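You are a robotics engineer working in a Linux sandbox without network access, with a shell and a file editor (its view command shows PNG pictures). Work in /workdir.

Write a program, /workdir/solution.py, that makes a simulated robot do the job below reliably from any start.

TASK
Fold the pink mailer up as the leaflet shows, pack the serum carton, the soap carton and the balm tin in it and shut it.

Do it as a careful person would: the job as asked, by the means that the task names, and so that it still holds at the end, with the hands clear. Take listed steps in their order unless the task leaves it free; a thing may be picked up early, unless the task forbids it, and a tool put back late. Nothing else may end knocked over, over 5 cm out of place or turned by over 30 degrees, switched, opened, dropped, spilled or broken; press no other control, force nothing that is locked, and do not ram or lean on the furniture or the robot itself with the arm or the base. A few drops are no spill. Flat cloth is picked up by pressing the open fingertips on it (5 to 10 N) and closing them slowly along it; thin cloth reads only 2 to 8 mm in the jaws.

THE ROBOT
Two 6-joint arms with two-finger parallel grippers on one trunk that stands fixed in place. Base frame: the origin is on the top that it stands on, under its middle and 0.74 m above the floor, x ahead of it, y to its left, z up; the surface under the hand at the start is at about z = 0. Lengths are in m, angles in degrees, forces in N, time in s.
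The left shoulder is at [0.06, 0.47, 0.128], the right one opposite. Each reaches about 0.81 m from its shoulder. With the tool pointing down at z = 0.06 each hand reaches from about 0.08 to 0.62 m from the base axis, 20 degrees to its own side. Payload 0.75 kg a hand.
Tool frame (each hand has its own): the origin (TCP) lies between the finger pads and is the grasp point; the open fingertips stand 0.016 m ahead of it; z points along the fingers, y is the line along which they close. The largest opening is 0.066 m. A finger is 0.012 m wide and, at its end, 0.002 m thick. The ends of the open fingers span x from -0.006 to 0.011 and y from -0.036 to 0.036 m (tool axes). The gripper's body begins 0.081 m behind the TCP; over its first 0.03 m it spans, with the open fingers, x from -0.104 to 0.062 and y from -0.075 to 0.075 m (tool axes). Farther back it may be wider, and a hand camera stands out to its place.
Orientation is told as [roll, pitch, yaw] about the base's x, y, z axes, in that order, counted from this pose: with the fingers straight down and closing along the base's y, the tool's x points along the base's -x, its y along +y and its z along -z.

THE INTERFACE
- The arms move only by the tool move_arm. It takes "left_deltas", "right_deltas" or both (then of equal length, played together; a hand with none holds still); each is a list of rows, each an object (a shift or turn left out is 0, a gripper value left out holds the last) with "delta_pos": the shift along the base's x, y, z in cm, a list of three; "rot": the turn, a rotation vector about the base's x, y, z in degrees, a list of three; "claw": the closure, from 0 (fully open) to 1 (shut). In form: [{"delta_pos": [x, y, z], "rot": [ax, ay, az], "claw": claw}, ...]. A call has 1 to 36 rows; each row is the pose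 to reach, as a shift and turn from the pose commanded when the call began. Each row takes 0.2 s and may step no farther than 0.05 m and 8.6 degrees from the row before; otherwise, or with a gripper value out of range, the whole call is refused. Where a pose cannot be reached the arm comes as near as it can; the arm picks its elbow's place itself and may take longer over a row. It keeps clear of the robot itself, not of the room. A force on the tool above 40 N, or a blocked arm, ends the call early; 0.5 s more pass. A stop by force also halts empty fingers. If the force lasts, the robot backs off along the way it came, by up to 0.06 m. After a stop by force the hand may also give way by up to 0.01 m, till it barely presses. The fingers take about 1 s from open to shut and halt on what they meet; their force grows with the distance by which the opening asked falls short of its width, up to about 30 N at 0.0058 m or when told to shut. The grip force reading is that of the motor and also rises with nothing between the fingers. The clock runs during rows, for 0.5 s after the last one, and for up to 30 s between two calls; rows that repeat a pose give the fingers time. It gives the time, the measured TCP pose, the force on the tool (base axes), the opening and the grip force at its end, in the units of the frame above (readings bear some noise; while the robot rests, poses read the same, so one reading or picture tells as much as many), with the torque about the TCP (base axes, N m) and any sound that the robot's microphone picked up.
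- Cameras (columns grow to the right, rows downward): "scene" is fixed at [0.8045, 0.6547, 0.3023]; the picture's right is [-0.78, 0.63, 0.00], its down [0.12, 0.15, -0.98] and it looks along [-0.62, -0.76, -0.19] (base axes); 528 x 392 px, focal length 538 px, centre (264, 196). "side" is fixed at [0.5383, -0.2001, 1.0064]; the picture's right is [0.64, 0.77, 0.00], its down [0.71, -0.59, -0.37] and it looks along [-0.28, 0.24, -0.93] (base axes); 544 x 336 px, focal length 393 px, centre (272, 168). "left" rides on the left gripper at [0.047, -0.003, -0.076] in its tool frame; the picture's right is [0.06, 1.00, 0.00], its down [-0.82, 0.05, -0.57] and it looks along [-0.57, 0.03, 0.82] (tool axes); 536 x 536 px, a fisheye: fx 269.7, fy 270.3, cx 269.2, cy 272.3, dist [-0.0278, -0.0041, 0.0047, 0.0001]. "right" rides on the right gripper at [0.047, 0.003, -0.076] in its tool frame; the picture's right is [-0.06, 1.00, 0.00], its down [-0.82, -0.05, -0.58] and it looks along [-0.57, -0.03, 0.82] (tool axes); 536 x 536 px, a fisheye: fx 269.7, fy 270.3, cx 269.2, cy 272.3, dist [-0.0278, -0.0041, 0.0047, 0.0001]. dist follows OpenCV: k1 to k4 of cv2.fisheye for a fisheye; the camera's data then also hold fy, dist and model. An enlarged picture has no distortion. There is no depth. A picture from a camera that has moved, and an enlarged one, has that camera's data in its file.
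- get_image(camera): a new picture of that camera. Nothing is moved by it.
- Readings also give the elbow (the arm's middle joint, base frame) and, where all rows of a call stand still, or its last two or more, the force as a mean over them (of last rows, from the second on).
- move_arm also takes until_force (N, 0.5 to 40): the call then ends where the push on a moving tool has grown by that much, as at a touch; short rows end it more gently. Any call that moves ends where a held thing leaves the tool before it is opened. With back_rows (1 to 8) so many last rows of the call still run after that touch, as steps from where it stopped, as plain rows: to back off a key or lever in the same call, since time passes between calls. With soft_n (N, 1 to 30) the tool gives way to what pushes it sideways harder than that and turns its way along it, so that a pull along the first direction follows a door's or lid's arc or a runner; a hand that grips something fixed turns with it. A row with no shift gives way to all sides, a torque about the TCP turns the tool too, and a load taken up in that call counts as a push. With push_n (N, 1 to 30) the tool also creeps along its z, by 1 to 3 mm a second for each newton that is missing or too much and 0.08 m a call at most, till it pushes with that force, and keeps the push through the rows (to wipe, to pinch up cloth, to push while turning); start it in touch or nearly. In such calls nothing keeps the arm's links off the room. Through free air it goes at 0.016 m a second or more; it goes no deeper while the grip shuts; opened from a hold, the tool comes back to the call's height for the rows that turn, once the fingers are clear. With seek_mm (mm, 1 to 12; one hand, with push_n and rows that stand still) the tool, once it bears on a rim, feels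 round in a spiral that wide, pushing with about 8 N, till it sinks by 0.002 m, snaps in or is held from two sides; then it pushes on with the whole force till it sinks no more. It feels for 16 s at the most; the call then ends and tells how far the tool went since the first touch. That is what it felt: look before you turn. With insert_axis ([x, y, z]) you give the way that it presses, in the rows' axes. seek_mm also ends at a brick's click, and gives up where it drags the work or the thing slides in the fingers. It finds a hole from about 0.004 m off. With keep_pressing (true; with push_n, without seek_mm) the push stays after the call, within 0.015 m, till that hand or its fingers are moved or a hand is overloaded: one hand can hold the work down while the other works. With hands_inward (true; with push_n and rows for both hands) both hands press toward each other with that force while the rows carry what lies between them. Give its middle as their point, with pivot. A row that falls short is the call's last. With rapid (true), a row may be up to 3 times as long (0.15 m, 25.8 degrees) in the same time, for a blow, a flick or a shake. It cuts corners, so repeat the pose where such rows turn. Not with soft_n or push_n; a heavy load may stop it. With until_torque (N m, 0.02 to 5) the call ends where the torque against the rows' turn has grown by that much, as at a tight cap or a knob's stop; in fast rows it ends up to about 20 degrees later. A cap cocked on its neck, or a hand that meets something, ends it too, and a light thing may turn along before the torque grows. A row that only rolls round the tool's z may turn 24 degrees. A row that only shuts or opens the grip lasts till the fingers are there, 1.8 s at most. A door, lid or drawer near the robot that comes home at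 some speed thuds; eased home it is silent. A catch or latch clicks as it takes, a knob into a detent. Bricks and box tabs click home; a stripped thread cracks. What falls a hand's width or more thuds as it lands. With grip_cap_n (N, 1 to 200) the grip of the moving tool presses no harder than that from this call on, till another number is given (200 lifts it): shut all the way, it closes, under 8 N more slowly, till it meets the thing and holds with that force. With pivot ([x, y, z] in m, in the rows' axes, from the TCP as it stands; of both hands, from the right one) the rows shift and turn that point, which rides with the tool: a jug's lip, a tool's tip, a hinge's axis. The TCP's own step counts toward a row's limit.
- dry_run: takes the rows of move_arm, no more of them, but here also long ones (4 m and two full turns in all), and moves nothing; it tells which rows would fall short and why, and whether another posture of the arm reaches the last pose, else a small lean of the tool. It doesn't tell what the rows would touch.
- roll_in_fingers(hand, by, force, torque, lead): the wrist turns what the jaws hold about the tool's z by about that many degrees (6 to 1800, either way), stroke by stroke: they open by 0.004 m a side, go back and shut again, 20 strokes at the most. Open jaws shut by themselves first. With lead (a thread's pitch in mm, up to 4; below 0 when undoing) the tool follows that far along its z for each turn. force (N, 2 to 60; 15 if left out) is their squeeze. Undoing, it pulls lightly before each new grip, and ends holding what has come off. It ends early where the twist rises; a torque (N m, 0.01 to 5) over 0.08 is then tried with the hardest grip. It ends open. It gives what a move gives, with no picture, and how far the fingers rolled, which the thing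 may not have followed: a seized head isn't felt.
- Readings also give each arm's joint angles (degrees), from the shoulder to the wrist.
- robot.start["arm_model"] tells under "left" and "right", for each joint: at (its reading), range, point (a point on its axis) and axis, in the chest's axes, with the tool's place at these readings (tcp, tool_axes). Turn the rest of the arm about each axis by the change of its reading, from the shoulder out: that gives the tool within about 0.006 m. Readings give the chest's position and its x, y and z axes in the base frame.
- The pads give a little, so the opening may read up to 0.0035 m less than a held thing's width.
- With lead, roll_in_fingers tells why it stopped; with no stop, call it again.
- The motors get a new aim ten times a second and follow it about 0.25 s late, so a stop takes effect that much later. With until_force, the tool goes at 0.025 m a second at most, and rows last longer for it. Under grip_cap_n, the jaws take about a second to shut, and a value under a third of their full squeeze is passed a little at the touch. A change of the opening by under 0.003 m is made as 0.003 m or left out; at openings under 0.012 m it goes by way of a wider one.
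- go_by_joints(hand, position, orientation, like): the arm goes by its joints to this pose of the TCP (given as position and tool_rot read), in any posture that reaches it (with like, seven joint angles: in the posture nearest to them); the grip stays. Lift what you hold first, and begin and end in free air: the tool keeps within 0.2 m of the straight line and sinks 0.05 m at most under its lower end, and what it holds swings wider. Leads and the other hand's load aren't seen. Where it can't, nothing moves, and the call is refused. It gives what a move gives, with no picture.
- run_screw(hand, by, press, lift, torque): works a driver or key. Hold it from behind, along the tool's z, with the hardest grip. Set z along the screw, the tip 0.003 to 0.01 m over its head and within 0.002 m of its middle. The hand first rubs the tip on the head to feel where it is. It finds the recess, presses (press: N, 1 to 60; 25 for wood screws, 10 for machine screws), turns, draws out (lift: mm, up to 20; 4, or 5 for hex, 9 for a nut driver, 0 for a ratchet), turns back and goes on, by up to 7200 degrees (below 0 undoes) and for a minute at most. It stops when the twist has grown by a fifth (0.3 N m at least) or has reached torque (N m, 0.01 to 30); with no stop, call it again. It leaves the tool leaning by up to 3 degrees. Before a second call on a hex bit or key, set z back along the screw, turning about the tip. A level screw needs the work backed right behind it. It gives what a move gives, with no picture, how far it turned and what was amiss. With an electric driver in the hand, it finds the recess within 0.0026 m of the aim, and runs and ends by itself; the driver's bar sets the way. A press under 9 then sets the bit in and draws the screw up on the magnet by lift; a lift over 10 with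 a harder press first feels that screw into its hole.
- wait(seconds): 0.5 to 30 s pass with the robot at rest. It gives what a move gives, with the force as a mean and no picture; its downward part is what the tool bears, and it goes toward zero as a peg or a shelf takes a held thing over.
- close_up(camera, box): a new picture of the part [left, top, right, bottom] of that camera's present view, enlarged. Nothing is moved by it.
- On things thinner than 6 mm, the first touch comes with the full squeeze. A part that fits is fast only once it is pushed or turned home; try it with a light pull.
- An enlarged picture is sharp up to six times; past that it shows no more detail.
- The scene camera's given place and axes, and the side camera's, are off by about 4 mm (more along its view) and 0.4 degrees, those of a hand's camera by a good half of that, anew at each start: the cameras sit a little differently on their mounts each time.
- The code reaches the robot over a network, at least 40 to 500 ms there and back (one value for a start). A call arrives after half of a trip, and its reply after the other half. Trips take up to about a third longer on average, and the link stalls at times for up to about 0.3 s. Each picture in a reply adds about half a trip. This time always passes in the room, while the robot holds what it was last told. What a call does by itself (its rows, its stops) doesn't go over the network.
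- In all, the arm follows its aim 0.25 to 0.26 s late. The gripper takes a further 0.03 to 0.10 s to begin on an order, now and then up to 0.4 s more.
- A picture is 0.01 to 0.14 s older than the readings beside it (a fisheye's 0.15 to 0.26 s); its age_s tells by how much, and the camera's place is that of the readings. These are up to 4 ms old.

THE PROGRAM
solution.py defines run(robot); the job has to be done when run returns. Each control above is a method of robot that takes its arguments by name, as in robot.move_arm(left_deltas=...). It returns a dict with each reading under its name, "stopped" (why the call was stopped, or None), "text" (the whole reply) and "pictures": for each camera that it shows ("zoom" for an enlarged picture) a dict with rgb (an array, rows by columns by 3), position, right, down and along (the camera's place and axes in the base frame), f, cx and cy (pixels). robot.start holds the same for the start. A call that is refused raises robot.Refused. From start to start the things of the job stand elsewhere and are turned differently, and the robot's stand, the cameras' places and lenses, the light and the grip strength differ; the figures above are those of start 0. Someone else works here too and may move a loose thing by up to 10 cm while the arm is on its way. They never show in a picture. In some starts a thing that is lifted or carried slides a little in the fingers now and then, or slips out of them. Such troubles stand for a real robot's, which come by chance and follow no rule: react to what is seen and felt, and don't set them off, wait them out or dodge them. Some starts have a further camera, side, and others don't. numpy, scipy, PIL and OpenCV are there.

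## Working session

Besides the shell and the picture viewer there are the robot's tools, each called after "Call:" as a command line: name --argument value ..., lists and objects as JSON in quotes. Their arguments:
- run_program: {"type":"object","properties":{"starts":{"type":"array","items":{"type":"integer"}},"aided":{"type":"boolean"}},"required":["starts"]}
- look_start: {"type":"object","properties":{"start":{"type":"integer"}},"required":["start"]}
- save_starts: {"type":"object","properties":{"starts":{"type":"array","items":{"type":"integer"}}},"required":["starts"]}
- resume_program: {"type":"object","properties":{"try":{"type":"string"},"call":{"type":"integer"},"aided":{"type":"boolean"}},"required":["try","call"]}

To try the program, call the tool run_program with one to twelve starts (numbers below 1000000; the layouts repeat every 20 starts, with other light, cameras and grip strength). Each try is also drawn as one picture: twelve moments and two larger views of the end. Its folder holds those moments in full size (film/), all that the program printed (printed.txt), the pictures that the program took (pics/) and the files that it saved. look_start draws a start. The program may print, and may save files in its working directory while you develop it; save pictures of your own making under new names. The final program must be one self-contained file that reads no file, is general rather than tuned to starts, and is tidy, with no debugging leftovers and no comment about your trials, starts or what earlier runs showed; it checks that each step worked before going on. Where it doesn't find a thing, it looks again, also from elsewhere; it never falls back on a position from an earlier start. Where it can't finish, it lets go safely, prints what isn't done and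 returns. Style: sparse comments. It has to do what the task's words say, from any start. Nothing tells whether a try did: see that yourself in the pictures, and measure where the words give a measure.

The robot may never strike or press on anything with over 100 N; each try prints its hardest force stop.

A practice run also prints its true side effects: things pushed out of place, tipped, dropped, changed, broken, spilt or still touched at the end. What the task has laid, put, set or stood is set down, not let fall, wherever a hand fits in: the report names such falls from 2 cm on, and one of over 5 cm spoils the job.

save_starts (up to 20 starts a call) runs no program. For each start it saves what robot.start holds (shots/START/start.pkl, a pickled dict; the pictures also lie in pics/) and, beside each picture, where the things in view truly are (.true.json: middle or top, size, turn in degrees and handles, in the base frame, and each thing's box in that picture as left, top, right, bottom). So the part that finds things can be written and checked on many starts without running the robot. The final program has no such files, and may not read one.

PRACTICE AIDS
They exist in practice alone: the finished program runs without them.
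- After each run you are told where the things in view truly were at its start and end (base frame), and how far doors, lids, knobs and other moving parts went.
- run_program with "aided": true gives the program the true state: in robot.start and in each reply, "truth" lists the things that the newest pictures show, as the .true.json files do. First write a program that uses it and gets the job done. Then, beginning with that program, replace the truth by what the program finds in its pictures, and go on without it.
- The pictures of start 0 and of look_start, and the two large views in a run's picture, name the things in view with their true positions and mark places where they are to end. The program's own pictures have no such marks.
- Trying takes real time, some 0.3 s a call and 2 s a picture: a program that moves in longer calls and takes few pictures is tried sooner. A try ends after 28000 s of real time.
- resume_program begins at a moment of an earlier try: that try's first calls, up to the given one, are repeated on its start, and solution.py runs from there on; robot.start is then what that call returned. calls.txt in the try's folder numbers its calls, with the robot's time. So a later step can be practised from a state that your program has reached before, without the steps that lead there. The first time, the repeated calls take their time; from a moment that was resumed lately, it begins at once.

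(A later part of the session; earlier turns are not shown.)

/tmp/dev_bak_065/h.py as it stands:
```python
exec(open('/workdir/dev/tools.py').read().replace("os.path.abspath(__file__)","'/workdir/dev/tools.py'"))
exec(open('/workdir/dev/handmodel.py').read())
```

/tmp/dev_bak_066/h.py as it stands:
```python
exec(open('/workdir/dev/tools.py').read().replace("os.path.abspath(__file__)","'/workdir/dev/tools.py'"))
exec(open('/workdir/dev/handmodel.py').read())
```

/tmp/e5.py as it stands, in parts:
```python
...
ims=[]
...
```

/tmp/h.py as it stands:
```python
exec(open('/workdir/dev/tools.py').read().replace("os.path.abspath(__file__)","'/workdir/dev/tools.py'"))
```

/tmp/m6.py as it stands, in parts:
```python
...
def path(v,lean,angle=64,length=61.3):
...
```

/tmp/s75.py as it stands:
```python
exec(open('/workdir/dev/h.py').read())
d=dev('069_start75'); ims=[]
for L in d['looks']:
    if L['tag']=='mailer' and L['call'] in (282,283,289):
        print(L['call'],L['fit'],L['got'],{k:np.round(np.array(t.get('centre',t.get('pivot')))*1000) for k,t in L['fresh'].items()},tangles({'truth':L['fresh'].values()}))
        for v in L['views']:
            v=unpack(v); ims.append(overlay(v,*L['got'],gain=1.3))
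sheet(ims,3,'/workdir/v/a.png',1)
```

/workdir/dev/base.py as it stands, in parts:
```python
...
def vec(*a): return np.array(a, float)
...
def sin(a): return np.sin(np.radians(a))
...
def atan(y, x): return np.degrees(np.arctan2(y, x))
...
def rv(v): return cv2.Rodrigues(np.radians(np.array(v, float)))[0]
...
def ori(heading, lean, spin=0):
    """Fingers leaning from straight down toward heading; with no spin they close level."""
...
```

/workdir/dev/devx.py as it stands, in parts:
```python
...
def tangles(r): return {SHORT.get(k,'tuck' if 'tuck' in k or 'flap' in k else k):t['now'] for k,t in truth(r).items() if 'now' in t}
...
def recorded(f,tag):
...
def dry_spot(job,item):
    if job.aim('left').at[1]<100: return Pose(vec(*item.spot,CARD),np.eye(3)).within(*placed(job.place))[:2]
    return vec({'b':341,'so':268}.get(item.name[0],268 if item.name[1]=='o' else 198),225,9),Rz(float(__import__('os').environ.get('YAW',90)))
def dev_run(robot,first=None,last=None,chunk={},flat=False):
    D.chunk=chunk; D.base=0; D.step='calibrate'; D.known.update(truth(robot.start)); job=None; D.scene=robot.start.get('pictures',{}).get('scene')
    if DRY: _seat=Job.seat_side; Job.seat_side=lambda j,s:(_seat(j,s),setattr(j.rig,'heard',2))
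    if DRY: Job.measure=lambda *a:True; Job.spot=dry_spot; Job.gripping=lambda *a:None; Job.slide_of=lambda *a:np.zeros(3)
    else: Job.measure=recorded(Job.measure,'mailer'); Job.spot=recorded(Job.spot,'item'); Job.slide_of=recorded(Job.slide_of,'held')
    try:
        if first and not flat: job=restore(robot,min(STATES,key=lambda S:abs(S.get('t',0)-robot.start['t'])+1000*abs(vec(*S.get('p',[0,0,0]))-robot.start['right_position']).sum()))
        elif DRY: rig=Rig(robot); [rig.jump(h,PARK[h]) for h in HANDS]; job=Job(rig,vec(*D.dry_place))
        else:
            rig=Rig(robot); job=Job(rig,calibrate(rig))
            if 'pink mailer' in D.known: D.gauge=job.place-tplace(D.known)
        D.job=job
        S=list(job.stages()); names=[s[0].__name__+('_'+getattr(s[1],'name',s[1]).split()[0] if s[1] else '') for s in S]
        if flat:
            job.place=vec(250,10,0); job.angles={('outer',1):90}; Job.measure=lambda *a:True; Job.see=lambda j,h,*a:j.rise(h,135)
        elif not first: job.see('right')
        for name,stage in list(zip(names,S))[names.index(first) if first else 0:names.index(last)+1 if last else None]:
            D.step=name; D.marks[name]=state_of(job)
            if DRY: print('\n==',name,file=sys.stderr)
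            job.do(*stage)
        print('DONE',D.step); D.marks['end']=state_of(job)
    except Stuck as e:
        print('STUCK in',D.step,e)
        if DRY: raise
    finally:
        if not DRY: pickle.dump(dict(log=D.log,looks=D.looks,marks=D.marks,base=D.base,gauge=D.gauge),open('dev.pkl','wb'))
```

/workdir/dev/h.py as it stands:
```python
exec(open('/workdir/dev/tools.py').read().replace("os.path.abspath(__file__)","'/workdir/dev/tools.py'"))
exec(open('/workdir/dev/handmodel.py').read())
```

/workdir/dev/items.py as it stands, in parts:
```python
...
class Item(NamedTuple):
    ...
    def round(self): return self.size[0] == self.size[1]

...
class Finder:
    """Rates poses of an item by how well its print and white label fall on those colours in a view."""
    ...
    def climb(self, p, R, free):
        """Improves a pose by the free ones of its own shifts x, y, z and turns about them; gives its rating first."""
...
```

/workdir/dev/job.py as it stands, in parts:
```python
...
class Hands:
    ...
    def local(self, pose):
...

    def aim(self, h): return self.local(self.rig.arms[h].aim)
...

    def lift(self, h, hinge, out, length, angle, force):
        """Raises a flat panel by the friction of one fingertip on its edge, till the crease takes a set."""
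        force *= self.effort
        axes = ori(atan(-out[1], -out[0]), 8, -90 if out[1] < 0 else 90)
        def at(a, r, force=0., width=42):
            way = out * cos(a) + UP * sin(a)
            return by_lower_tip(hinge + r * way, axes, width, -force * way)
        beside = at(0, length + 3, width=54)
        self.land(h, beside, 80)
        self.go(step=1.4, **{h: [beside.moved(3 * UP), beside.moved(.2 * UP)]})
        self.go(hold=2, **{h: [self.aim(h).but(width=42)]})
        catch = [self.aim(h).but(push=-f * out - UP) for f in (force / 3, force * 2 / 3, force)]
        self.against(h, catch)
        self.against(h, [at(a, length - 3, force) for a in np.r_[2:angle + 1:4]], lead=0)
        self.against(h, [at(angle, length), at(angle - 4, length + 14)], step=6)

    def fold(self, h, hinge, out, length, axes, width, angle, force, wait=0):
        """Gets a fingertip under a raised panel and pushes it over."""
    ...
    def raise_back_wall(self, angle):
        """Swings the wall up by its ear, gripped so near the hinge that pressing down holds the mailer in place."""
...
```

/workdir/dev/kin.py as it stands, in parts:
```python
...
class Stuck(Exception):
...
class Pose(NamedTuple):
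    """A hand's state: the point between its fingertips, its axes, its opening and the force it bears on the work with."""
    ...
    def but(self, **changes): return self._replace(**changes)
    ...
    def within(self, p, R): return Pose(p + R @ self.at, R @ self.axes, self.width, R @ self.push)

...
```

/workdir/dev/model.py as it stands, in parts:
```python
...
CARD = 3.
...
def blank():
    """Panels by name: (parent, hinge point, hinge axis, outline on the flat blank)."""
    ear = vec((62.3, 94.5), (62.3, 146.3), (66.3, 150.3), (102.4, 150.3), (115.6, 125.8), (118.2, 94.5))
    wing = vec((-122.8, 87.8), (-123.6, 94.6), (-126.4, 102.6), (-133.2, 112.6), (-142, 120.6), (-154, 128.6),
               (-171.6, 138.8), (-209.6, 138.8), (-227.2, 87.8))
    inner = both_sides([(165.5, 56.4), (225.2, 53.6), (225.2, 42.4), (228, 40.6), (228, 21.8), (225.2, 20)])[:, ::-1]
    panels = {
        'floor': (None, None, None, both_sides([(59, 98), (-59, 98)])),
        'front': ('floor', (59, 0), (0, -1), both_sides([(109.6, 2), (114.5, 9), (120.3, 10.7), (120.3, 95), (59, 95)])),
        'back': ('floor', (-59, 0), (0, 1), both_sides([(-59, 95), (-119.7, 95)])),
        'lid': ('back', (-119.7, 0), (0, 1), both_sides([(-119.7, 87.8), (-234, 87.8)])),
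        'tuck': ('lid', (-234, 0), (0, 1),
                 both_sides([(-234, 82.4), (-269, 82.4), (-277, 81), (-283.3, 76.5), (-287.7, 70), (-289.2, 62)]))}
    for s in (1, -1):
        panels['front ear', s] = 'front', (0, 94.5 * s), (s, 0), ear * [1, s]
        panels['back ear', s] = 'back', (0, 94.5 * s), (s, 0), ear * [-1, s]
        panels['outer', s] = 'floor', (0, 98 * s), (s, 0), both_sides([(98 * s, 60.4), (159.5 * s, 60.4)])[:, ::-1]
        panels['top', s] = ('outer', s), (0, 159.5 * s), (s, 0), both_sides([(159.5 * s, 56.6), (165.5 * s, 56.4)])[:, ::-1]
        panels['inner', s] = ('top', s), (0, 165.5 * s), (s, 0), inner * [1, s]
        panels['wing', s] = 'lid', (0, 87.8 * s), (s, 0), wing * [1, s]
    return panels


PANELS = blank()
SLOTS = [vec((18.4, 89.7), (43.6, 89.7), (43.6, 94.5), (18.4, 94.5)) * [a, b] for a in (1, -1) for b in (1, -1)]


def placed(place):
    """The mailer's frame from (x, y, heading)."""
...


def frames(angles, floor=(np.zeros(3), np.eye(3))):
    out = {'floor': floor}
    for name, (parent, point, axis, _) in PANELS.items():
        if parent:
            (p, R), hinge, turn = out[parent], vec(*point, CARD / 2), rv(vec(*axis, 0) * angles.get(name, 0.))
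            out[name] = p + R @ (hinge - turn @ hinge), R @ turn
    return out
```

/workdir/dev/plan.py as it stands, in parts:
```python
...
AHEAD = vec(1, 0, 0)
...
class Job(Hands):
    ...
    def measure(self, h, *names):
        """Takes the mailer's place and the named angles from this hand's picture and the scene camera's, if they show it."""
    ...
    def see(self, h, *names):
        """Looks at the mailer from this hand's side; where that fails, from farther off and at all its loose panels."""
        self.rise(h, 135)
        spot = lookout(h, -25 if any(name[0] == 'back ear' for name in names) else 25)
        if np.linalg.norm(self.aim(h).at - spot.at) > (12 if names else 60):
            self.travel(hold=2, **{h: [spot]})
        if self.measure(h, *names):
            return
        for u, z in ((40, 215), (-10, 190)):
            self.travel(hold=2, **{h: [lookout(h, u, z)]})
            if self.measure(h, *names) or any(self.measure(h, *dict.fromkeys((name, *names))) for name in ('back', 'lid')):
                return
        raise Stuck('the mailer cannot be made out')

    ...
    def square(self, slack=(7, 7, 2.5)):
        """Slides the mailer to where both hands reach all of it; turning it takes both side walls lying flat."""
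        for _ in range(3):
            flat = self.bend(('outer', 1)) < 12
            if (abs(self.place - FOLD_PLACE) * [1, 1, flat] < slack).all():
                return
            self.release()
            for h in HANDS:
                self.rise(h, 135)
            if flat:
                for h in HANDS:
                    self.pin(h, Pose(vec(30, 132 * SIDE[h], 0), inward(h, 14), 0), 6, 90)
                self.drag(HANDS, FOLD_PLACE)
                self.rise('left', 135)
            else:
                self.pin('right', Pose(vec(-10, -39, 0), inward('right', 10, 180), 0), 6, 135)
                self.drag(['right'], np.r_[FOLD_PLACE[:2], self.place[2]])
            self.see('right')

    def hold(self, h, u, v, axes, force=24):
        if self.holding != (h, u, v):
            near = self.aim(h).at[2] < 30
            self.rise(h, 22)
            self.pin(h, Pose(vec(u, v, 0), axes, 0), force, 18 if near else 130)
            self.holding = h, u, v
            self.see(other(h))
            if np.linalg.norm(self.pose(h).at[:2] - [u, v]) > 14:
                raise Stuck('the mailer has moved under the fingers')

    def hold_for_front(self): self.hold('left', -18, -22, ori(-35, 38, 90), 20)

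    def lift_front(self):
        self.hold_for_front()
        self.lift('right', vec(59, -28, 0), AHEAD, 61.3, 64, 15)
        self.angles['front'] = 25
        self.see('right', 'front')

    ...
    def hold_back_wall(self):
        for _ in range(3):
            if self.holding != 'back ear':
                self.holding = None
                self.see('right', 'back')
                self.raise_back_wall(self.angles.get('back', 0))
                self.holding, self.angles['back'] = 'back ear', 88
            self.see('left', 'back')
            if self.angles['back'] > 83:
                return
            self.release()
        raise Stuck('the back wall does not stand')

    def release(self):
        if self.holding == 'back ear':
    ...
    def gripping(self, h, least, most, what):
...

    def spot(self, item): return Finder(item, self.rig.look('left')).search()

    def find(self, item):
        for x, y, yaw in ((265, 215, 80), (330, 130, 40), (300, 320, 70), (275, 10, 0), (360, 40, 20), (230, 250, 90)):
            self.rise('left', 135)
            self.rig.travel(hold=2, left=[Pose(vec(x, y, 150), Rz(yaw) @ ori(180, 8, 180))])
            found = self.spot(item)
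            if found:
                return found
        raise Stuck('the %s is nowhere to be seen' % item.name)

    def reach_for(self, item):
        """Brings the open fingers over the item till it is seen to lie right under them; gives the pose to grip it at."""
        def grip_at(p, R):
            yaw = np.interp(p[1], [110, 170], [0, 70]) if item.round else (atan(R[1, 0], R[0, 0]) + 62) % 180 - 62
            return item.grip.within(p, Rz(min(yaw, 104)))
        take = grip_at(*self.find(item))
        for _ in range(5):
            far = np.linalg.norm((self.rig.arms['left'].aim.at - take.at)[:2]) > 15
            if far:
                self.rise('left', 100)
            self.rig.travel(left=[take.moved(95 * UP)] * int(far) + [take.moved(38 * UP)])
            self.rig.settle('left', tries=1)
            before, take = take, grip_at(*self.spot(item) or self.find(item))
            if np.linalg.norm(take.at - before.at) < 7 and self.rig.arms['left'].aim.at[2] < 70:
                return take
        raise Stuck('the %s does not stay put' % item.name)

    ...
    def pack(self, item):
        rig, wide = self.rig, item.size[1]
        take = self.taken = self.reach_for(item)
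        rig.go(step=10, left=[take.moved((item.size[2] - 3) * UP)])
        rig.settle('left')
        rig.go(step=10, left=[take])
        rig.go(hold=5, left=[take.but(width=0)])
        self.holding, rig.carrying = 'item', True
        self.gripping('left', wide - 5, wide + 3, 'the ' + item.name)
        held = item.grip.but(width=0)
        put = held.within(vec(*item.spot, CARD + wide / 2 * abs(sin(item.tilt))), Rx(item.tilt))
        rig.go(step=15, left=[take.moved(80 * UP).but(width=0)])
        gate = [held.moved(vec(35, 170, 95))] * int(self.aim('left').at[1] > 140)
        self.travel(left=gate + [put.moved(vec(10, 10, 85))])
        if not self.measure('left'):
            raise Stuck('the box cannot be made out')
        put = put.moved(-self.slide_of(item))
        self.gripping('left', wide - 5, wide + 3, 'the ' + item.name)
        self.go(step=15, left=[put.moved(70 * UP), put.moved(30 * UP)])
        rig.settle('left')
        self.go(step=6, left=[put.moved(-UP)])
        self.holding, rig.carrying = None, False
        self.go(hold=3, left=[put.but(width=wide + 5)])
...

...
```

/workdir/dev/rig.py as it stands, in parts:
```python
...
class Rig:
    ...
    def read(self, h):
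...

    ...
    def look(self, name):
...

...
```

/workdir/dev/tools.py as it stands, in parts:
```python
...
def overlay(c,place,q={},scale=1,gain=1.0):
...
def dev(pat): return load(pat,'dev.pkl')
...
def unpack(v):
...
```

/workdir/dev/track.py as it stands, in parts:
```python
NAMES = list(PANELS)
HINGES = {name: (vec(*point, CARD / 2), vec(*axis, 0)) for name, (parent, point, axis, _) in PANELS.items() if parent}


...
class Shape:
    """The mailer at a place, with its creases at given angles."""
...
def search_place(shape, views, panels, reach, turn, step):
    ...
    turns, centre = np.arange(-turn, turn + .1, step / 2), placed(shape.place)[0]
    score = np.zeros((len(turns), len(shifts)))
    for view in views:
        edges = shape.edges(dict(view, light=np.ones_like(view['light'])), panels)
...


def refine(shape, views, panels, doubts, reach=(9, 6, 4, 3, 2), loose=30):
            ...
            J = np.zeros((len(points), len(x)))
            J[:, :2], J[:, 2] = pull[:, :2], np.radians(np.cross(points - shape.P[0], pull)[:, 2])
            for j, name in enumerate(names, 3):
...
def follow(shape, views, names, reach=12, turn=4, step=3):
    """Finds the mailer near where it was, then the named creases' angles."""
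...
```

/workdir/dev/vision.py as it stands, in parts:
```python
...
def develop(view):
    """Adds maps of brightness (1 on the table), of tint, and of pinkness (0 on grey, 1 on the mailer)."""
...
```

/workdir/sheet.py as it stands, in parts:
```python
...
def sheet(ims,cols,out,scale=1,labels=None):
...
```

View /workdir/v/a.png

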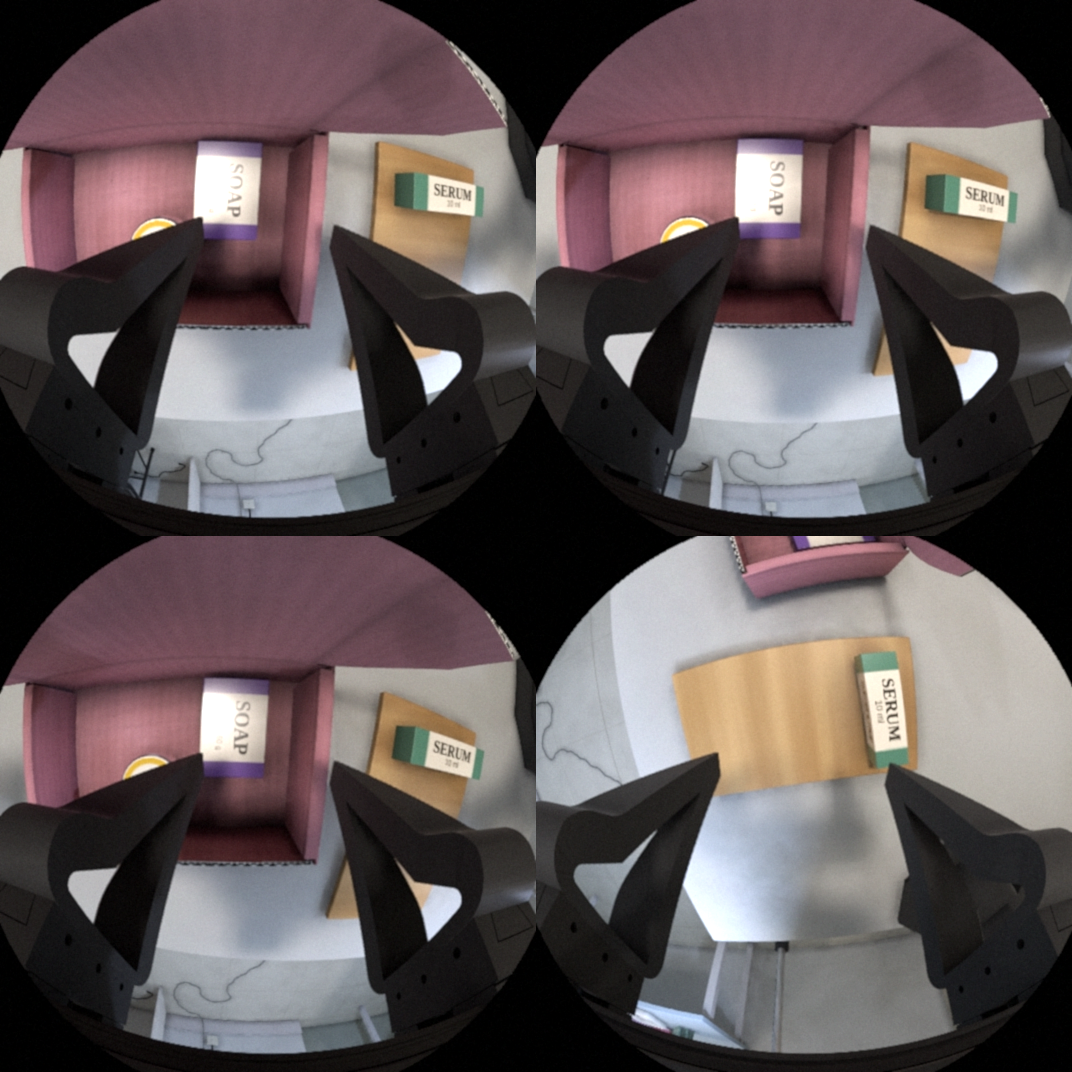

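```bash
cd /workdir; sed -i "s/t.get('centre',t.get('pivot'))/t.get('centre',t.get('pivot',[0,0,0]))/" /tmp/s75.py; python3 /tmp/s75.py
```

```text
283 0.8145161290322581 (array([ 262. , -125.3,    0.7]), {'front': np.float64(84.4750674916291), ('front ear', 1): np.float64(95.20434788228084), ('front ear', -1): np.float64(-45.0416169678801), ('back ear', -1): np.float64(92.72346463332637), ('back ear', 1): np.float64(93.05757313269277), ('outer', 1): np.float64(39.412216658278155), ('top', 1): np.float64(44.260964792373194), ('inner', 1): np.float64(28.295464614031744), 'back': np.float64(79.8527716663065)}) {'pink mailer': array([ 257., -129.,    3.]), 'serum carton': array([196., 228.,  24.]), 'inside': array([0, 0, 0]), 'soap carton': array([264., 243.,  20.]), 'balm tin': array([339., 247.,  20.]), 'left back ear': array([ 226., -226.,   34.]), 'left outer wall': array([ 259., -258.,    3.]), 'left wall top': array([ 259., -292.,    3.]), 'left front ear': array([ 339., -241.,   28.]), 'left inner wall': array([ 260., -325.,    3.]), 'right inner wall': array([258.,   7.,  77.]), 'back wall': array([ 198., -130.,   35.]), 'left lid wing': array([ 184., -239.,  122.]), 'front wall': array([ 320., -128.,   32.]), 'right wall top': array([257.,  17.,  46.]), 'right lid wing': array([182., -20., 122.])} {('back ear', -1): 86.6, ('outer', -1): 0.2, ('top', -1): -0.1, ('front ear', -1): -44.6, ('inner', -1): -0.2, ('inner', 1): 30.6, 'back': 88.8, ('wing', -1): 0.3, 'front': 85.2, ('top', 1): 40.9, ('wing', 1): 0.2}
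```

View /workdir/v/a.png

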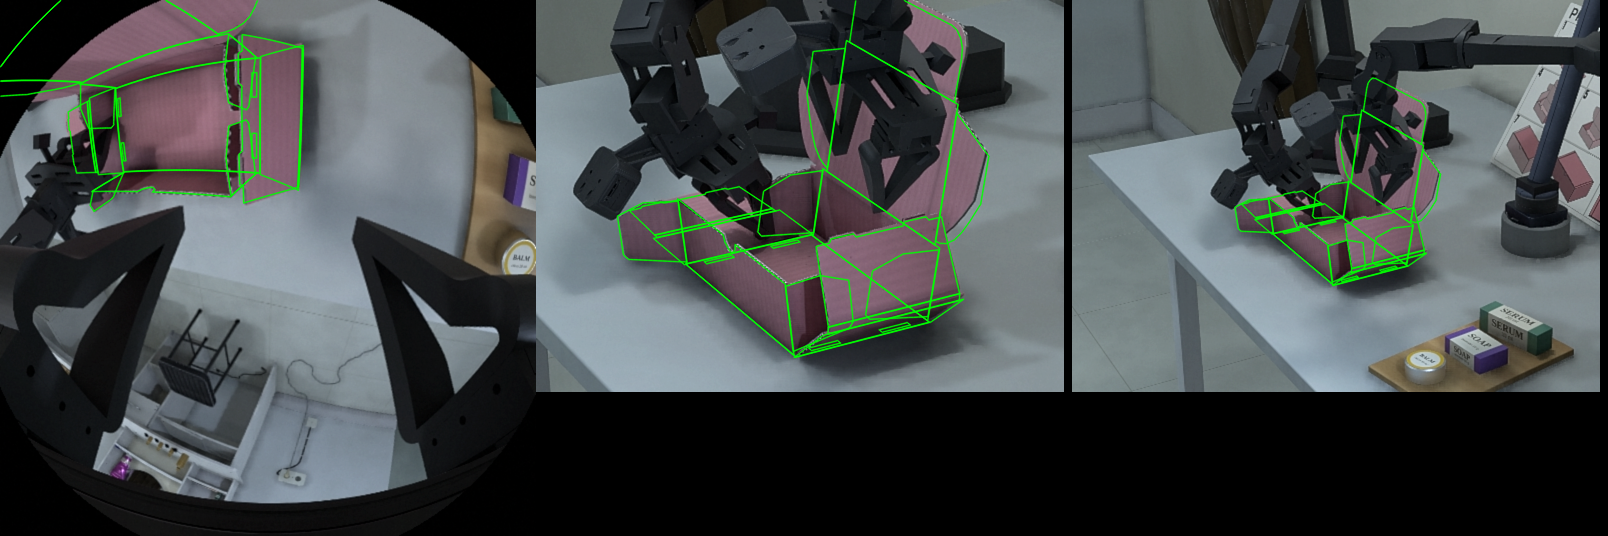

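```bash
cd /workdir; cat > /tmp/s76.py <<'E'
exec(open('/workdir/dev/h.py').read())
d=dev('069_start75'); ims=[]
for L in d['looks']:
    if L['tag']=='mailer' and 286<L['call']<292:
        print(L['call'],L['fit'],{k:np.round(np.array(t.get('centre',t.get('pivot',[0,0,0])))*1000) for k,t in L['fresh'].items()},tangles({'truth':L['fresh'].values()}))
        for v in L['views']:
            v=unpack(v); ims.append(np.clip(v['rgb']*1.3,0,255).astype(np.uint8))
sheet(ims,3,'/workdir/v/b.png',1)
for f in sorted(glob.glob('runs/06[79]_start*')):
    d=dev(os.path.basename(f)); s=''
    for e in d['log']:
        if any(n=='raise_back_wall' for n,_ in e['stack']) and e['aim']['right'][3][2]<-5:
            s+=' z%.1f/%.1f F%.0f b%s'%(e['pose']['right'][0][2],e['aim']['right'][0][2],e['reply']['right_wrist_force'][2],tangles(e['reply']).get('back','?'))
    print(f[-7:],s)
E
python3 /tmp/s76.py
```

```text
290 0.4049586776859504 {'pink mailer': array([ 259., -127.,   15.]), 'serum carton': array([196., 228.,  24.]), 'inside': array([0, 0, 0]), 'soap carton': array([264., 243.,  20.]), 'balm tin': array([339., 247.,  20.]), 'right inner wall': array([241.,   8.,  87.]), 'right wall top': array([248.,  18.,  57.]), 'left front ear': array([ 331., -241.,   61.]), 'right front ear': array([285., -34.,  54.]), 'right outer wall': array([254.,  -5.,  34.]), 'left wall top': array([ 260., -290.,   16.]), 'left inner wall': array([ 260., -323.,   16.]), 'left outer wall': array([ 260., -256.,   16.]), 'left back ear': array([ 187., -224.,   38.]), 'right back ear': array([186., -34.,  38.]), 'front wall': array([ 312., -127.,   59.])} {('inner', 1): 30.5, ('top', 1): 40.8, ('front ear', -1): -44.2, ('front ear', 1): 94.3, ('outer', 1): 39.8, ('top', -1): -0.1, ('inner', -1): -0.2, ('outer',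 -1): 0.5, ('back ear', -1): 86.8, ('back ear', 1): 93.0, 'front': 85.4}
start60  z9.0/8.2 F20 b92.3 z9.1/10.8 F11 b92.3 z9.0/13.4 F6 b92.3 z10.1/16.0 F-0 b92.0 z11.1/17.8 F0 b91.5 z11.2/18.8 F0 b91.4 z11.4/19.8 F0 b91.3
start61  z8.0/8.2 F19 b92.3 z8.2/10.8 F10 b92.3 z8.3/13.3 F5 b92.3 z8.3/15.7 F2 b92.2 z8.9/18.1 F-1 b92.0 z9.5/20.0 F0 b91.9 z10.9/21.5 F-1 b91.1
start62  z5.6/8.2 F15 b92.3 z5.5/10.8 F6 b92.3 z5.5/13.5 F-1 b92.2 z8.1/16.2 F-0 b91.0 z8.2/16.8 F-1 b90.9 z8.6/17.3 F0 b90.8
start63  z7.9/8.2 F18 b92.3 z8.0/10.8 F6 b92.3 z8.1/13.4 F2 b92.3 z8.2/15.9 F-1 b92.1 z8.7/18.2 F-0 b91.9 z10.3/20.2 F-1 b91.4 z10.7/21.0 F-0 b91.2
start64  z8.3/8.2 F20 b92.3 z8.4/10.8 F9 b92.3 z8.5/13.4 F4 b92.3 z9.2/15.9 F0 b92.1 z9.9/17.8 F-0 b92.0 z10.7/19.2 F-0 b91.7 z11.1/19.9 F-1 b91.6
start65  z6.0/8.2 F14 b92.3 z6.1/10.8 F3 b92.3 z6.3/13.4 F2 b92.2 z7.2/15.8 F-0 b91.7 z8.9/17.5 F0 b90.8
start66  z7.6/8.2 F17 b92.3 z8.0/10.8 F3 b92.2 z7.9/13.1 F0 b92.1 z8.6/15.6 F-1 b91.8 z8.9/17.4 F0 b91.6 z9.7/18.9 F0 b91.5 z10.0/19.9 F-1 b91.4
start67  z9.7/8.2 F20 b92.3 z9.7/10.8 F9 b92.3 z9.8/13.5 F6 b92.3 z10.0/15.9 F-0 b92.2 z11.2/18.3 F0 b91.6 z11.4/19.7 F-0 b91.5 z11.8/21.0 F-0 b91.4
start68 
start69  z7.7/8.2 F15 b92.3 z7.8/10.8 F3 b92.3 z7.8/13.4 F1 b92.2 z8.2/15.9 F0 b92.1 z10.0/18.1 F0 b91.1 z10.2/18.9 F-0 b91.0 z11.0/19.5 F-2 b90.6
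start70  z5.7/8.2 F14 b92.3 z5.7/10.8 F2 b92.3 z5.8/13.5 F0 b92.2 z7.2/16.0 F-1 b91.6 z8.2/17.5 F-2 b91.1 z8.8/18.1 F-0 b90.7
start71  z5.8/8.2 F13 b92.3 z6.0/10.8 F-0 b92.3 z7.2/13.3 F-0 b92.0 z7.4/14.8 F-0 b91.9 z8.7/16.1 F-0 b91.1
start72  z5.8/8.2 F13 b92.3 z5.8/10.8 F5 b92.2 z6.0/13.5 F-1 b92.0 z7.1/15.9 F-0 b91.6 z7.8/17.5 F-1 b91.1 z9.2/18.5 F-0 b90.6
start73  z6.3/8.2 F17 b92.3 z6.3/10.8 F6 b92.3 z6.9/13.5 F0 b91.4 z7.3/15.6 F-1 b91.2 z8.3/17.4 F0 b90.6 z9.4/18.5 F-0 b90.1
start74  z9.4/8.2 F21 b92.3 z9.5/10.8 F11 b92.3 z9.5/13.4 F5 b92.3 z9.8/16.1 F1 b92.2 z10.1/18.5 F-1 b92.1 z11.7/20.6 F-0 b91.7 z12.6/21.4 F-1 b91.1
start75  z6.0/8.2 F12 b90.0 z5.7/10.8 F2 b90.1 z5.8/13.7 F0 b90.1 z8.5/16.5 F-1 b89.1 z9.0/17.1 F-0 b88.9
start76  z6.7/8.2 F19 b92.3 z6.9/10.8 F8 b92.1 z6.9/13.3 F6 b92.1 z6.8/15.8 F0 b92.0 z7.8/18.4 F-0 b91.7 z9.4/20.1 F-0 b91.0
start77  z6.2/8.2 F14 b92.3 z6.1/10.8 F0 b92.3 z6.8/13.5 F-0 b92.1 z6.9/15.7 F-1 b92.0 z8.5/17.8 F-1 b91.2 z8.9/18.6 F-1 b91.0 z9.6/19.1 F-1 b90.8
start78  z10.3/8.2 F22 b92.3 z10.4/10.8 F11 b92.3 z10.5/13.4 F9 b92.1 z10.5/15.9 F1 b92.1 z11.5/18.4 F0 b91.8 z11.6/20.1 F-2 b91.7 z12.6/21.7 F-2 b91.3
start79  z8.3/8.2 F18 b92.3 z8.4/10.8 F3 b92.3 z8.3/13.4 F4 b92.3 z8.4/16.0 F0 b92.2 z9.8/18.6 F-1 b91.7 z10.5/20.0 F-0 b91.3 z11.9/20.8 F-1 b90.6
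```

```bash
cd /workdir; cat dev/items_ev.py; python3 dev/items_ev.py $(ls runs | grep -E "^06[79]_start") 2>&1 | grep -vE "^    (ba|so|se) z" | cut -c1-150 | grep -v "STOP" | head -120
```

```text
exec(open('/workdir/dev/h.py').read())
def story(pat):
    d=dev(pat); last={}; print(pat,'gauge',d['gauge'])
    for i,e in enumerate(d['log'],d['base']+1):
        r=e['reply']; T=truth(r); st='/'.join(f for f,_ in e['stack'] if f not in('dev_run','_call','do','g','look'))
        if r.get('stopped'): print('  ',i,st,'STOP',r['stopped'][:50],e['pose']['left'][0].round(),r['text'][-200:].replace('\n',' ') if 'thud' in r['text'] else '')
        for it in ITEMS:
            if it.name in T:
                c=1000*vec(*T[it.name]['centre'])
                if it.name in last and abs(c-last[it.name]).max()>3 and c[1]>100 : print('  ',i,st,it.name[:5],last[it.name],'->',c,'yaw',T[it.name]['yaw'],'tilt',T[it.name]['tilt'],'hand',e['pose']['left'][0].round())
                last[it.name]=c
    for L in d['looks']:
        if L['tag']=='item':
            t=L['truth'][L['names'][0]]; c=1000*vec(*t['centre']); c[2]=1000*t['foot_top_z'][0]; c[:2]+=d['gauge'][:2]
            print('   ',L['names'][0][:2],'z%d'%L['poses']['left'][0][2],None if L['out'] is None else (L['out'][0]-c).round().astype(int),end='')
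    print()
for p in sys.argv[1:]: story(p)
067_start60 gauge [-4.2 -0.8  0. ]
   329 pack balm  [354. 216.  20.] -> [354. 215. 100.] yaw 88.0 tilt 1 hand [350. 214.  98.]
   358 pack soap  [281. 227.  20.] -> [281. 228.  99.] yaw 83.0 tilt 0 hand [277. 226.  98.]
   384 pack serum [210. 226.  23.] -> [210. 227. 104.] yaw 90.0 tilt 0 hand [206. 218.  97.]
067_start61 gauge [-3.7 -3.2  0. ]
   341 pack balm  [338. 220.  20.] -> [340. 219.  96.] yaw 76.0 tilt 0 hand [342. 218.  95.]
   369 pack soap  [269. 245.  20.] -> [270. 245.  97.] yaw 73.0 tilt 1 hand [273. 244.  96.]
   397 pack serum [198. 258.  23.] -> [200. 259. 104.] yaw 79.0 tilt 0 hand [200. 249.  99.]
067_start62 gauge [-0.2  6.2  0.6]
   332 pack balm  [344. 257.  20.] -> [344. 257. 100.] yaw 106.0 tilt 0 hand [338. 264.  97.]
   358 pack soap  [272. 245.  20.] -> [271. 245. 100.] yaw 102.0 tilt 0 hand [265. 252.  97.]
   386 pack serum [205. 222.  23.] -> [203. 221. 104.] yaw 107.0 tilt 0 hand [200. 220.  98.]
067_start63 gauge [-0.8 -2.5 -0.6]
   392 pack balm  [333. 246.  20.] -> [333. 247. 103.] yaw 95.0 tilt 0 hand [337. 244.  99.]
   421 pack soap  [260. 247.  20.] -> [261. 245.  99.] yaw 91.0 tilt 1 hand [264. 243.  97.]
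   443 pack serum [192. 237.  23.] -> [193. 235. 102.] yaw 98.0 tilt 0 hand [196. 226.  95.]
067_start64 gauge [-6.1  0.1 -0.2]
   344 pack balm  [340. 214.  20.] -> [339. 215.  98.] yaw 85.0 tilt 0 hand [332. 213.  97.]
   364 pack/reach_for soap  [268. 228.  20.] -> [286. 217.  20.] yaw 78.0 tilt 0 hand [261. 229.  56.]
   365 pack/reach_for/settle soap  [286. 217.  20.] -> [294. 212.  20.] yaw 77.0 tilt 0 hand [262. 228.  55.]
   373 pack soap  [293. 212.  20.] -> [293. 214. 100.] yaw 77.0 tilt 0 hand [286. 211.  97.]
   400 pack serum [199. 230.  24.] -> [199. 229. 105.] yaw 88.0 tilt 0 hand [192. 221.  98.]
067_start65 gauge [-3.1  0.9 -0.6]
   356 pack balm  [335. 215.  20.] -> [337. 215.  99.] yaw 94.0 tilt 0 hand [337. 215.  97.]
   381 pack soap  [262. 218.  20.] -> [262. 217.  99.] yaw 89.0 tilt 0 hand [262. 219.  97.]
   407 pack serum [195. 210.  23.] -> [197. 209. 103.] yaw 97.0 tilt 0 hand [197. 205.  98.]
067_start66 gauge [-1.5 -1.6 -1. ]
   348 pack balm  [336. 197.  20.] -> [336. 197.  98.] yaw 73.0 tilt 1 hand [337. 195.  96.]
   376 pack soap  [268. 225.  20.] -> [267. 227. 100.] yaw 69.0 tilt 0 hand [268. 225.  97.]
   404 pack serum [200. 242.  24.] -> [201. 244. 102.] yaw 76.0 tilt 0 hand [201. 235.  95.]
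067_start67 gauge [4.2 0.9 0.1]
   398 pack balm  [349. 245.  20.] -> [350. 246.  98.] yaw 111.0 tilt 0 hand [351. 245.  95.]
   423 pack soap  [277. 224.  20.] -> [279. 224. 100.] yaw 107.0 tilt 0 hand [280. 224.  97.]
   450 pack serum [213. 195.  24.] -> [215. 196. 106.] yaw 106.0 tilt 1 hand [219. 189.  98.]
069_start68 gauge [-0.3  1.6 -0.4]

069_start69 gauge [-1.5 -0.7  0.1]
   365 pack balm  [340. 222.  20.] -> [341. 221.  99.] yaw 82.0 tilt 0 hand [339. 221.  98.]
   391 pack soap  [266. 233.  20.] -> [268. 233. 100.] yaw 85.0 tilt 1 hand [266. 232.  98.]
   415 pack serum [196. 230.  24.] -> [197. 230. 104.] yaw 92.0 tilt 0 hand [195. 221.  98.]
069_start70 gauge [-0.8  1.2 -0.1]
   379 pack balm  [345. 237.  20.] -> [346. 238.  99.] yaw 89.0 tilt 0 hand [346. 238.  98.]
   404 pack soap  [272. 246.  20.] -> [272. 246.  99.] yaw 85.0 tilt 0 hand [273. 249.  96.]
   429 pack serum [199. 244.  24.] -> [201. 244. 104.] yaw 91.0 tilt 0 hand [201. 240.  96.]
069_start71 gauge [-2.3 -1.6  0.3]
   430 pack balm  [343. 194.  20.] -> [343. 192.  97.] yaw 73.0 tilt 1 hand [342. 193.  96.]
   459 pack soap  [274. 225.  20.] -> [276. 225.  97.] yaw 69.0 tilt 0 hand [273. 225.  95.]
   487 pack serum [209. 242.  23.] -> [210. 242. 101.] yaw 75.0 tilt 0 hand [205. 233.  96.]
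069_start72 gauge [3.7 0.9 0.4]
   386 pack balm  [328. 255.  20.] -> [329. 256.  99.] yaw 106.0 tilt 0 hand [329. 256.  98.]
   415 pack soap  [255. 242.  20.] -> [257. 243. 100.] yaw 102.0 tilt 0 hand [257. 245.  96.]
   443 pack serum [188. 219.  23.] -> [190. 220. 104.] yaw 107.0 tilt 0 hand [193. 213.  97.]
069_start73 gauge [ 3.9  0.8 -0.4]
   460 pack/reach_for balm  [356. 252.  20.] -> [353. 257.  20.] yaw 95.0 tilt 0 hand [361. 252.  59.]
   461 pack/reach_for/settle balm  [353. 257.  20.] -> [341. 279.  20.] yaw 92.0 tilt 0 hand [360. 253.  55.]
   473 pack balm  [343. 279.  20.] -> [341. 280. 100.] yaw 92.0 tilt 0 hand [346. 281.  98.]
   498 pack soap  [282. 254.  20.] -> [284. 253. 100.] yaw 90.0 tilt 0 hand [288. 253.  96.]
   525 pack serum [211. 243.  24.] -> [213. 244. 104.] yaw 98.0 tilt 0 hand [219. 240.  97.]
069_start74 gauge [-1.7  2.9  0.3]
   362 pack balm  [354. 217.  20.] -> [355. 215.  99.] yaw 91.0 tilt 0 hand [348. 217.  95.]
   390 pack soap  [279. 222.  20.] -> [280. 221.  99.] yaw 87.0 tilt 0 hand [273. 223.  97.]
   418 pack serum [209. 217.  23.] -> [211. 216. 106.] yaw 94.0 tilt 0 hand [205. 209.  98.]
069_start75 gauge [3.4 3.3 0.5]

069_start76 gauge [ 2.1 -1.9 -0.1]
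   365 pack balm  [332. 223.  20.] -> [333. 221. 100.] yaw 101.0 tilt 0 hand [336. 219.  96.]
   393 pack soap  [257. 217.  20.] -> [258. 215.  99.] yaw 96.0 tilt 0 hand [260. 214.  95.]
   421 pack serum [188. 200.  23.] -> [191. 199. 105.] yaw 103.0 tilt 0 hand [195. 189.  99.]
069_start77 gauge [4.1 3.9 1.1]
   366 pack balm  [350. 236.  20.] -> [352. 236. 100.] yaw 94.0 tilt 0 hand [348. 241.  98.]
   392 pack soap  [277. 237.  20.] -> [277. 237. 100.] yaw 90.0 tilt 0 hand [273. 243.  97.]
   416 pack serum [208. 229.  24.] -> [207. 228. 104.] yaw 98.0 tilt 0 hand [205. 224.  97.]
069_start78 gauge [-1.6  0.7  0. ]
   381 pack balm  [346. 211.  20.] -> [346. 211.  98.] yaw 92.0 tilt 1 hand [344. 210.  96.]
   408 pack soap  [270. 217.  20.] -> [272. 218. 100.] yaw 88.0 tilt 0 hand [270. 218.  97.]
069_start79 gauge [-5.5  2.9  0.6]
   444 pack balm  [336. 210.  20.] -> [338. 211. 100.] yaw 87.0 tilt 0 hand [328. 212.  98.]
   493 pack soap  [262. 221.  20.] -> [263. 220. 100.] yaw 81.0 tilt 0 hand [253. 223.  97.]
   523 pack serum [193. 219.  24.] -> [193. 220. 103.] yaw 90.0 tilt 0 hand [184. 215.  96.]
   524 pack serum [193. 220. 103.] -> [225. 189.  24.] yaw 31.0 tilt 0 hand [236. 175. 102.]
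   543 pack serum [224. 190.  23.] -> [226. 189. 103.] yaw 31.0 tilt 0 hand [209. 187.  96.]
```

```bash
cd /workdir; cp -r dev /tmp/dev_bak_069; python3 - <<'E'
def sub(f,*pairs):
    s=open('dev/'+f).read()
    for a,b in pairs:
        assert s.count(a)==1,(f,a,s.count(a)); s=s.replace(a,b)
    open('dev/'+f,'w').write(s)
sub('model.py',
("""    \"\"\"Panels by name: (parent, hinge point, hinge axis, outline on the flat blank).\"\"\"""",
 """    \"\"\"Panels by name: (parent, hinge point, hinge axis, outline on the flat blank). The floor can tip up about the back crease.\"\"\""""),
("'floor': (None, None, None, both_sides","'floor': (None, (-59, 0), (0, -1), both_sides"),
("'back': ('floor', (-59, 0)","'back': (None, (-59, 0)"),
("""def frames(angles, floor=(np.zeros(3), np.eye(3))):
    out = {'floor': floor}
    for name, (parent, point, axis, _) in PANELS.items():
        if parent:
            (p, R), hinge, turn = out[parent], vec(*point, CARD / 2), rv(vec(*axis, 0) * angles.get(name, 0.))
            out[name] = p + R @ (hinge - turn @ hinge), R @ turn
    return out
""","""def frames(angles, base=(np.zeros(3), np.eye(3))):
    out = {None: base}
    for name, (parent, *_) in PANELS.items():
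        (p, R), (hinge, axis) = out[parent], HINGES[name]
        turn = rv(axis * angles.get(name, 0.))
        out[name] = p + R @ (hinge - turn @ hinge), R @ turn
    return out
"""),
("PANELS = blank()\n","PANELS = blank()\nHINGES = {name: (vec(*point, CARD / 2), vec(*axis, 0)) for name, (_, point, axis, _) in PANELS.items()}\n"))
sub('track.py',
("HINGES = {name: (vec(*point, CARD / 2), vec(*axis, 0)) for name, (parent, point, axis, _) in PANELS.items() if parent}\n",""),
("    score = np.zeros((len(turns), len(shifts)))\n","    score = -1e-4 * (abs(turns)[:, None] + abs(shifts).sum((1, 2)))\n"),
("np.cross(points - shape.P[0], pull)","np.cross(points - shape.frames[None][0], pull)"))
sub('job.py',
("""    def lift(self, h, hinge, out, length, angle, force):""","""    def lift(self, h, hinge, out, length, angle, force, lean=8):"""),
("""        axes = ori(atan(-out[1], -out[0]), 8, -90 if out[1] < 0 else 90)
        def at(a, r, force=0., width=42):
""","""        axes, gap = ori(atan(-out[1], -out[0]), lean, -90 if out[1] < 0 else 90), 5.85 / sin(lean)
        def at(a, r, force=0., width=gap):
"""),
("beside = at(0, length + 3, width=54)","beside = at(0, length + 3, width=gap + 12)"),
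("self.aim(h).but(width=42)","self.aim(h).but(width=gap)"))
sub('plan.py',
("""            if self.measure(h, *names) or any(self.measure(h, *dict.fromkeys((name, *names))) for name in ('back', 'lid')):
""","""            if any(self.measure(h, *dict.fromkeys((*loose, *names))) for loose in ([], ['back'], ['lid'], ['floor', 'back'])):
"""),
("""    def hold_for_front(self): self.hold('left', -18, -22, ori(-35, 38, 90), 20)

    def lift_front(self):
        self.hold_for_front()
        self.lift('right', vec(59, -28, 0), AHEAD, 61.3, 64, 15)
""","""    def hold_behind_front(self, u): self.hold('left', u, -22, ori(-35, 38, 90))

    def lift_front(self):
        self.hold_behind_front(22)
        self.lift('right', vec(59, -28, 0), AHEAD, 61.3, 64, 15, 18)
"""),
("""        self.hold_for_front()
        self.fold(""","""        self.hold_behind_front(-18)
        self.fold("""),
("def hold(self, h, u, v, axes, force=24):","def hold(self, h, u, v, axes):"),
("axes, 0), force, 18 if near","axes, 0), 24, 18 if near"),
("""        for _ in range(3):
            if self.holding != 'back ear':
                self.holding = None
                self.see('right', 'back')
                self.raise_back_wall(self.angles.get('back', 0))
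                self.holding, self.angles['back'] = 'back ear', 88
            self.see('left', 'back')
            if self.angles['back'] > 83:
                return
            self.release()
        raise Stuck('the back wall does not stand')
""","""        if self.holding != 'back ear':
            self.holding = None
            self.see('right', 'back')
            self.raise_back_wall(self.angles.get('back', 0))
            self.holding = 'back ear'
            self.angles.update(back=90, floor=0)
        self.gripping('right', .6, 6, 'the back ear')
        self.see('left', 'back')
        if self.angles['back'] < 70:
            raise Stuck('the back wall does not stand')
        self.angles['back'] = 90
"""),
("""    def reach_for(self, item):
""","""    def stowed(self, item, found):
        at, axes = self.local(Pose(*found))[:2]
        return np.linalg.norm(at[:2] - item.spot) < 18 and (item.round or abs(axes[1, 0]) < sin(20))

    def rate_in_box(self, item):
        p, R = placed(self.place)
        return Finder(item, self.rig.look('left')).climb(p + R @ [*item.spot, CARD], R, (1, 1, 0, 0, 0, 1))[0]

    def reach_for(self, item, found):
"""),
("take = grip_at(*self.find(item))","take = grip_at(*found)"),
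("""        rig, wide = self.rig, item.size[1]
        take = self.taken = self.reach_for(item)
""","""        rig, wide, found = self.rig, item.size[1], self.find(item)
        if self.stowed(item, found):
            return
        take = self.taken = self.reach_for(item, found)
"""),
("""        found = self.spot(item)
        if not found or (abs(self.local(Pose(*found)).at[:2]) > [45, 80]).any():
""","""        if self.rate_in_box(item) < .4:
"""))
sub('devx.py',
("Job.slide_of=lambda *a:np.zeros(3)","Job.slide_of=lambda *a:np.zeros(3); Job.rate_in_box=lambda *a:1"),
("Job.slide_of=recorded(Job.slide_of,'held')","Job.slide_of=recorded(Job.slide_of,'held'); Job.rate_in_box=recorded(Job.rate_in_box,'stowed')"),
("    if job.aim('left').at[1]<100: return Pose(vec(*item.spot,CARD),np.eye(3)).within(*placed(job.place))[:2]\n",""))
E
grep -n "SLOTS" dev/*.py | cut -c1-100
cat > /tmp/s77.py <<'E'
exec(open('/workdir/dev/h.py').read())
d=dev('069_start75'); ims=[]
for L in d['looks']:
    if L['tag']=='mailer' and 286<L['call']<330 and len(L['names'])==1 and L['hand']=='right':
        views=[develop(unpack(v)) for v in L['views'][:2]]
        s=follow(Shape(L['place'],L['angles']),views,('floor','back'))
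        print(L['call'],L['poses']['right'][0].round(),'old fit %.2f new %.2f'%(L['fit'],s.fit),s.place,'floor %.1f back %.1f'%(s.angles['floor'],s.angles['back']),tangles({'truth':L['fresh'].values()}).get('back'),L['fresh']['pink mailer']['centre'])
        if len(ims)<4: ims+=[overlay(v,s.place,s.angles,gain=1.3) for v in views]
sheet(ims,2,'/workdir/v/a.png',1)
E
python3 /tmp/s77.py
```

```text
dev/model.py:35:SLOTS = [vec((18.4, 89.7), (43.6, 89.7), (43.6, 94.5), (18.4, 94.5)) * [a, b] for a 
dev/tools.py:17:    for n,P in [(n,v[3]) for n,v in PANELS.items()]+[('floor',s) for s in SLOTS]:
290 [ 288. -291.  161.] old fit 0.40 new 0.87 [ 264.  -126.     0.9] floor 13.3 back 25.9 None [0.259, -0.127, 0.015]
294 [ 304. -291.  213.] old fit 0.52 new 0.85 [ 264.1 -126.9    0.9] floor 13.3 back 25.8 None [0.259, -0.127, 0.015]
297 [ 304. -291.  213.] old fit 0.52 new 0.86 [ 264.1 -126.9    0.9] floor 13.3 back 25.8 None [0.259, -0.127, 0.015]
304 [ 254. -292.  188.] old fit 0.40 new 0.85 [ 264.1 -126.5    0.9] floor 13.3 back 25.0 None [0.259, -0.127, 0.015]
307 [ 254. -292.  188.] old fit 0.40 new 0.84 [ 264.1 -126.4    0.9] floor 13.3 back 24.9 None [0.259, -0.127, 0.015]
316 [ 289. -290.  162.] old fit 0.43 new 0.87 [ 263.8 -125.9    0.9] floor 13.3 back 25.9 None [0.259, -0.127, 0.015]
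320 [ 304. -291.  216.] old fit 0.54 new 0.86 [ 264.1 -126.8    0.9] floor 13.3 back 25.6 None [0.259, -0.127, 0.015]
```

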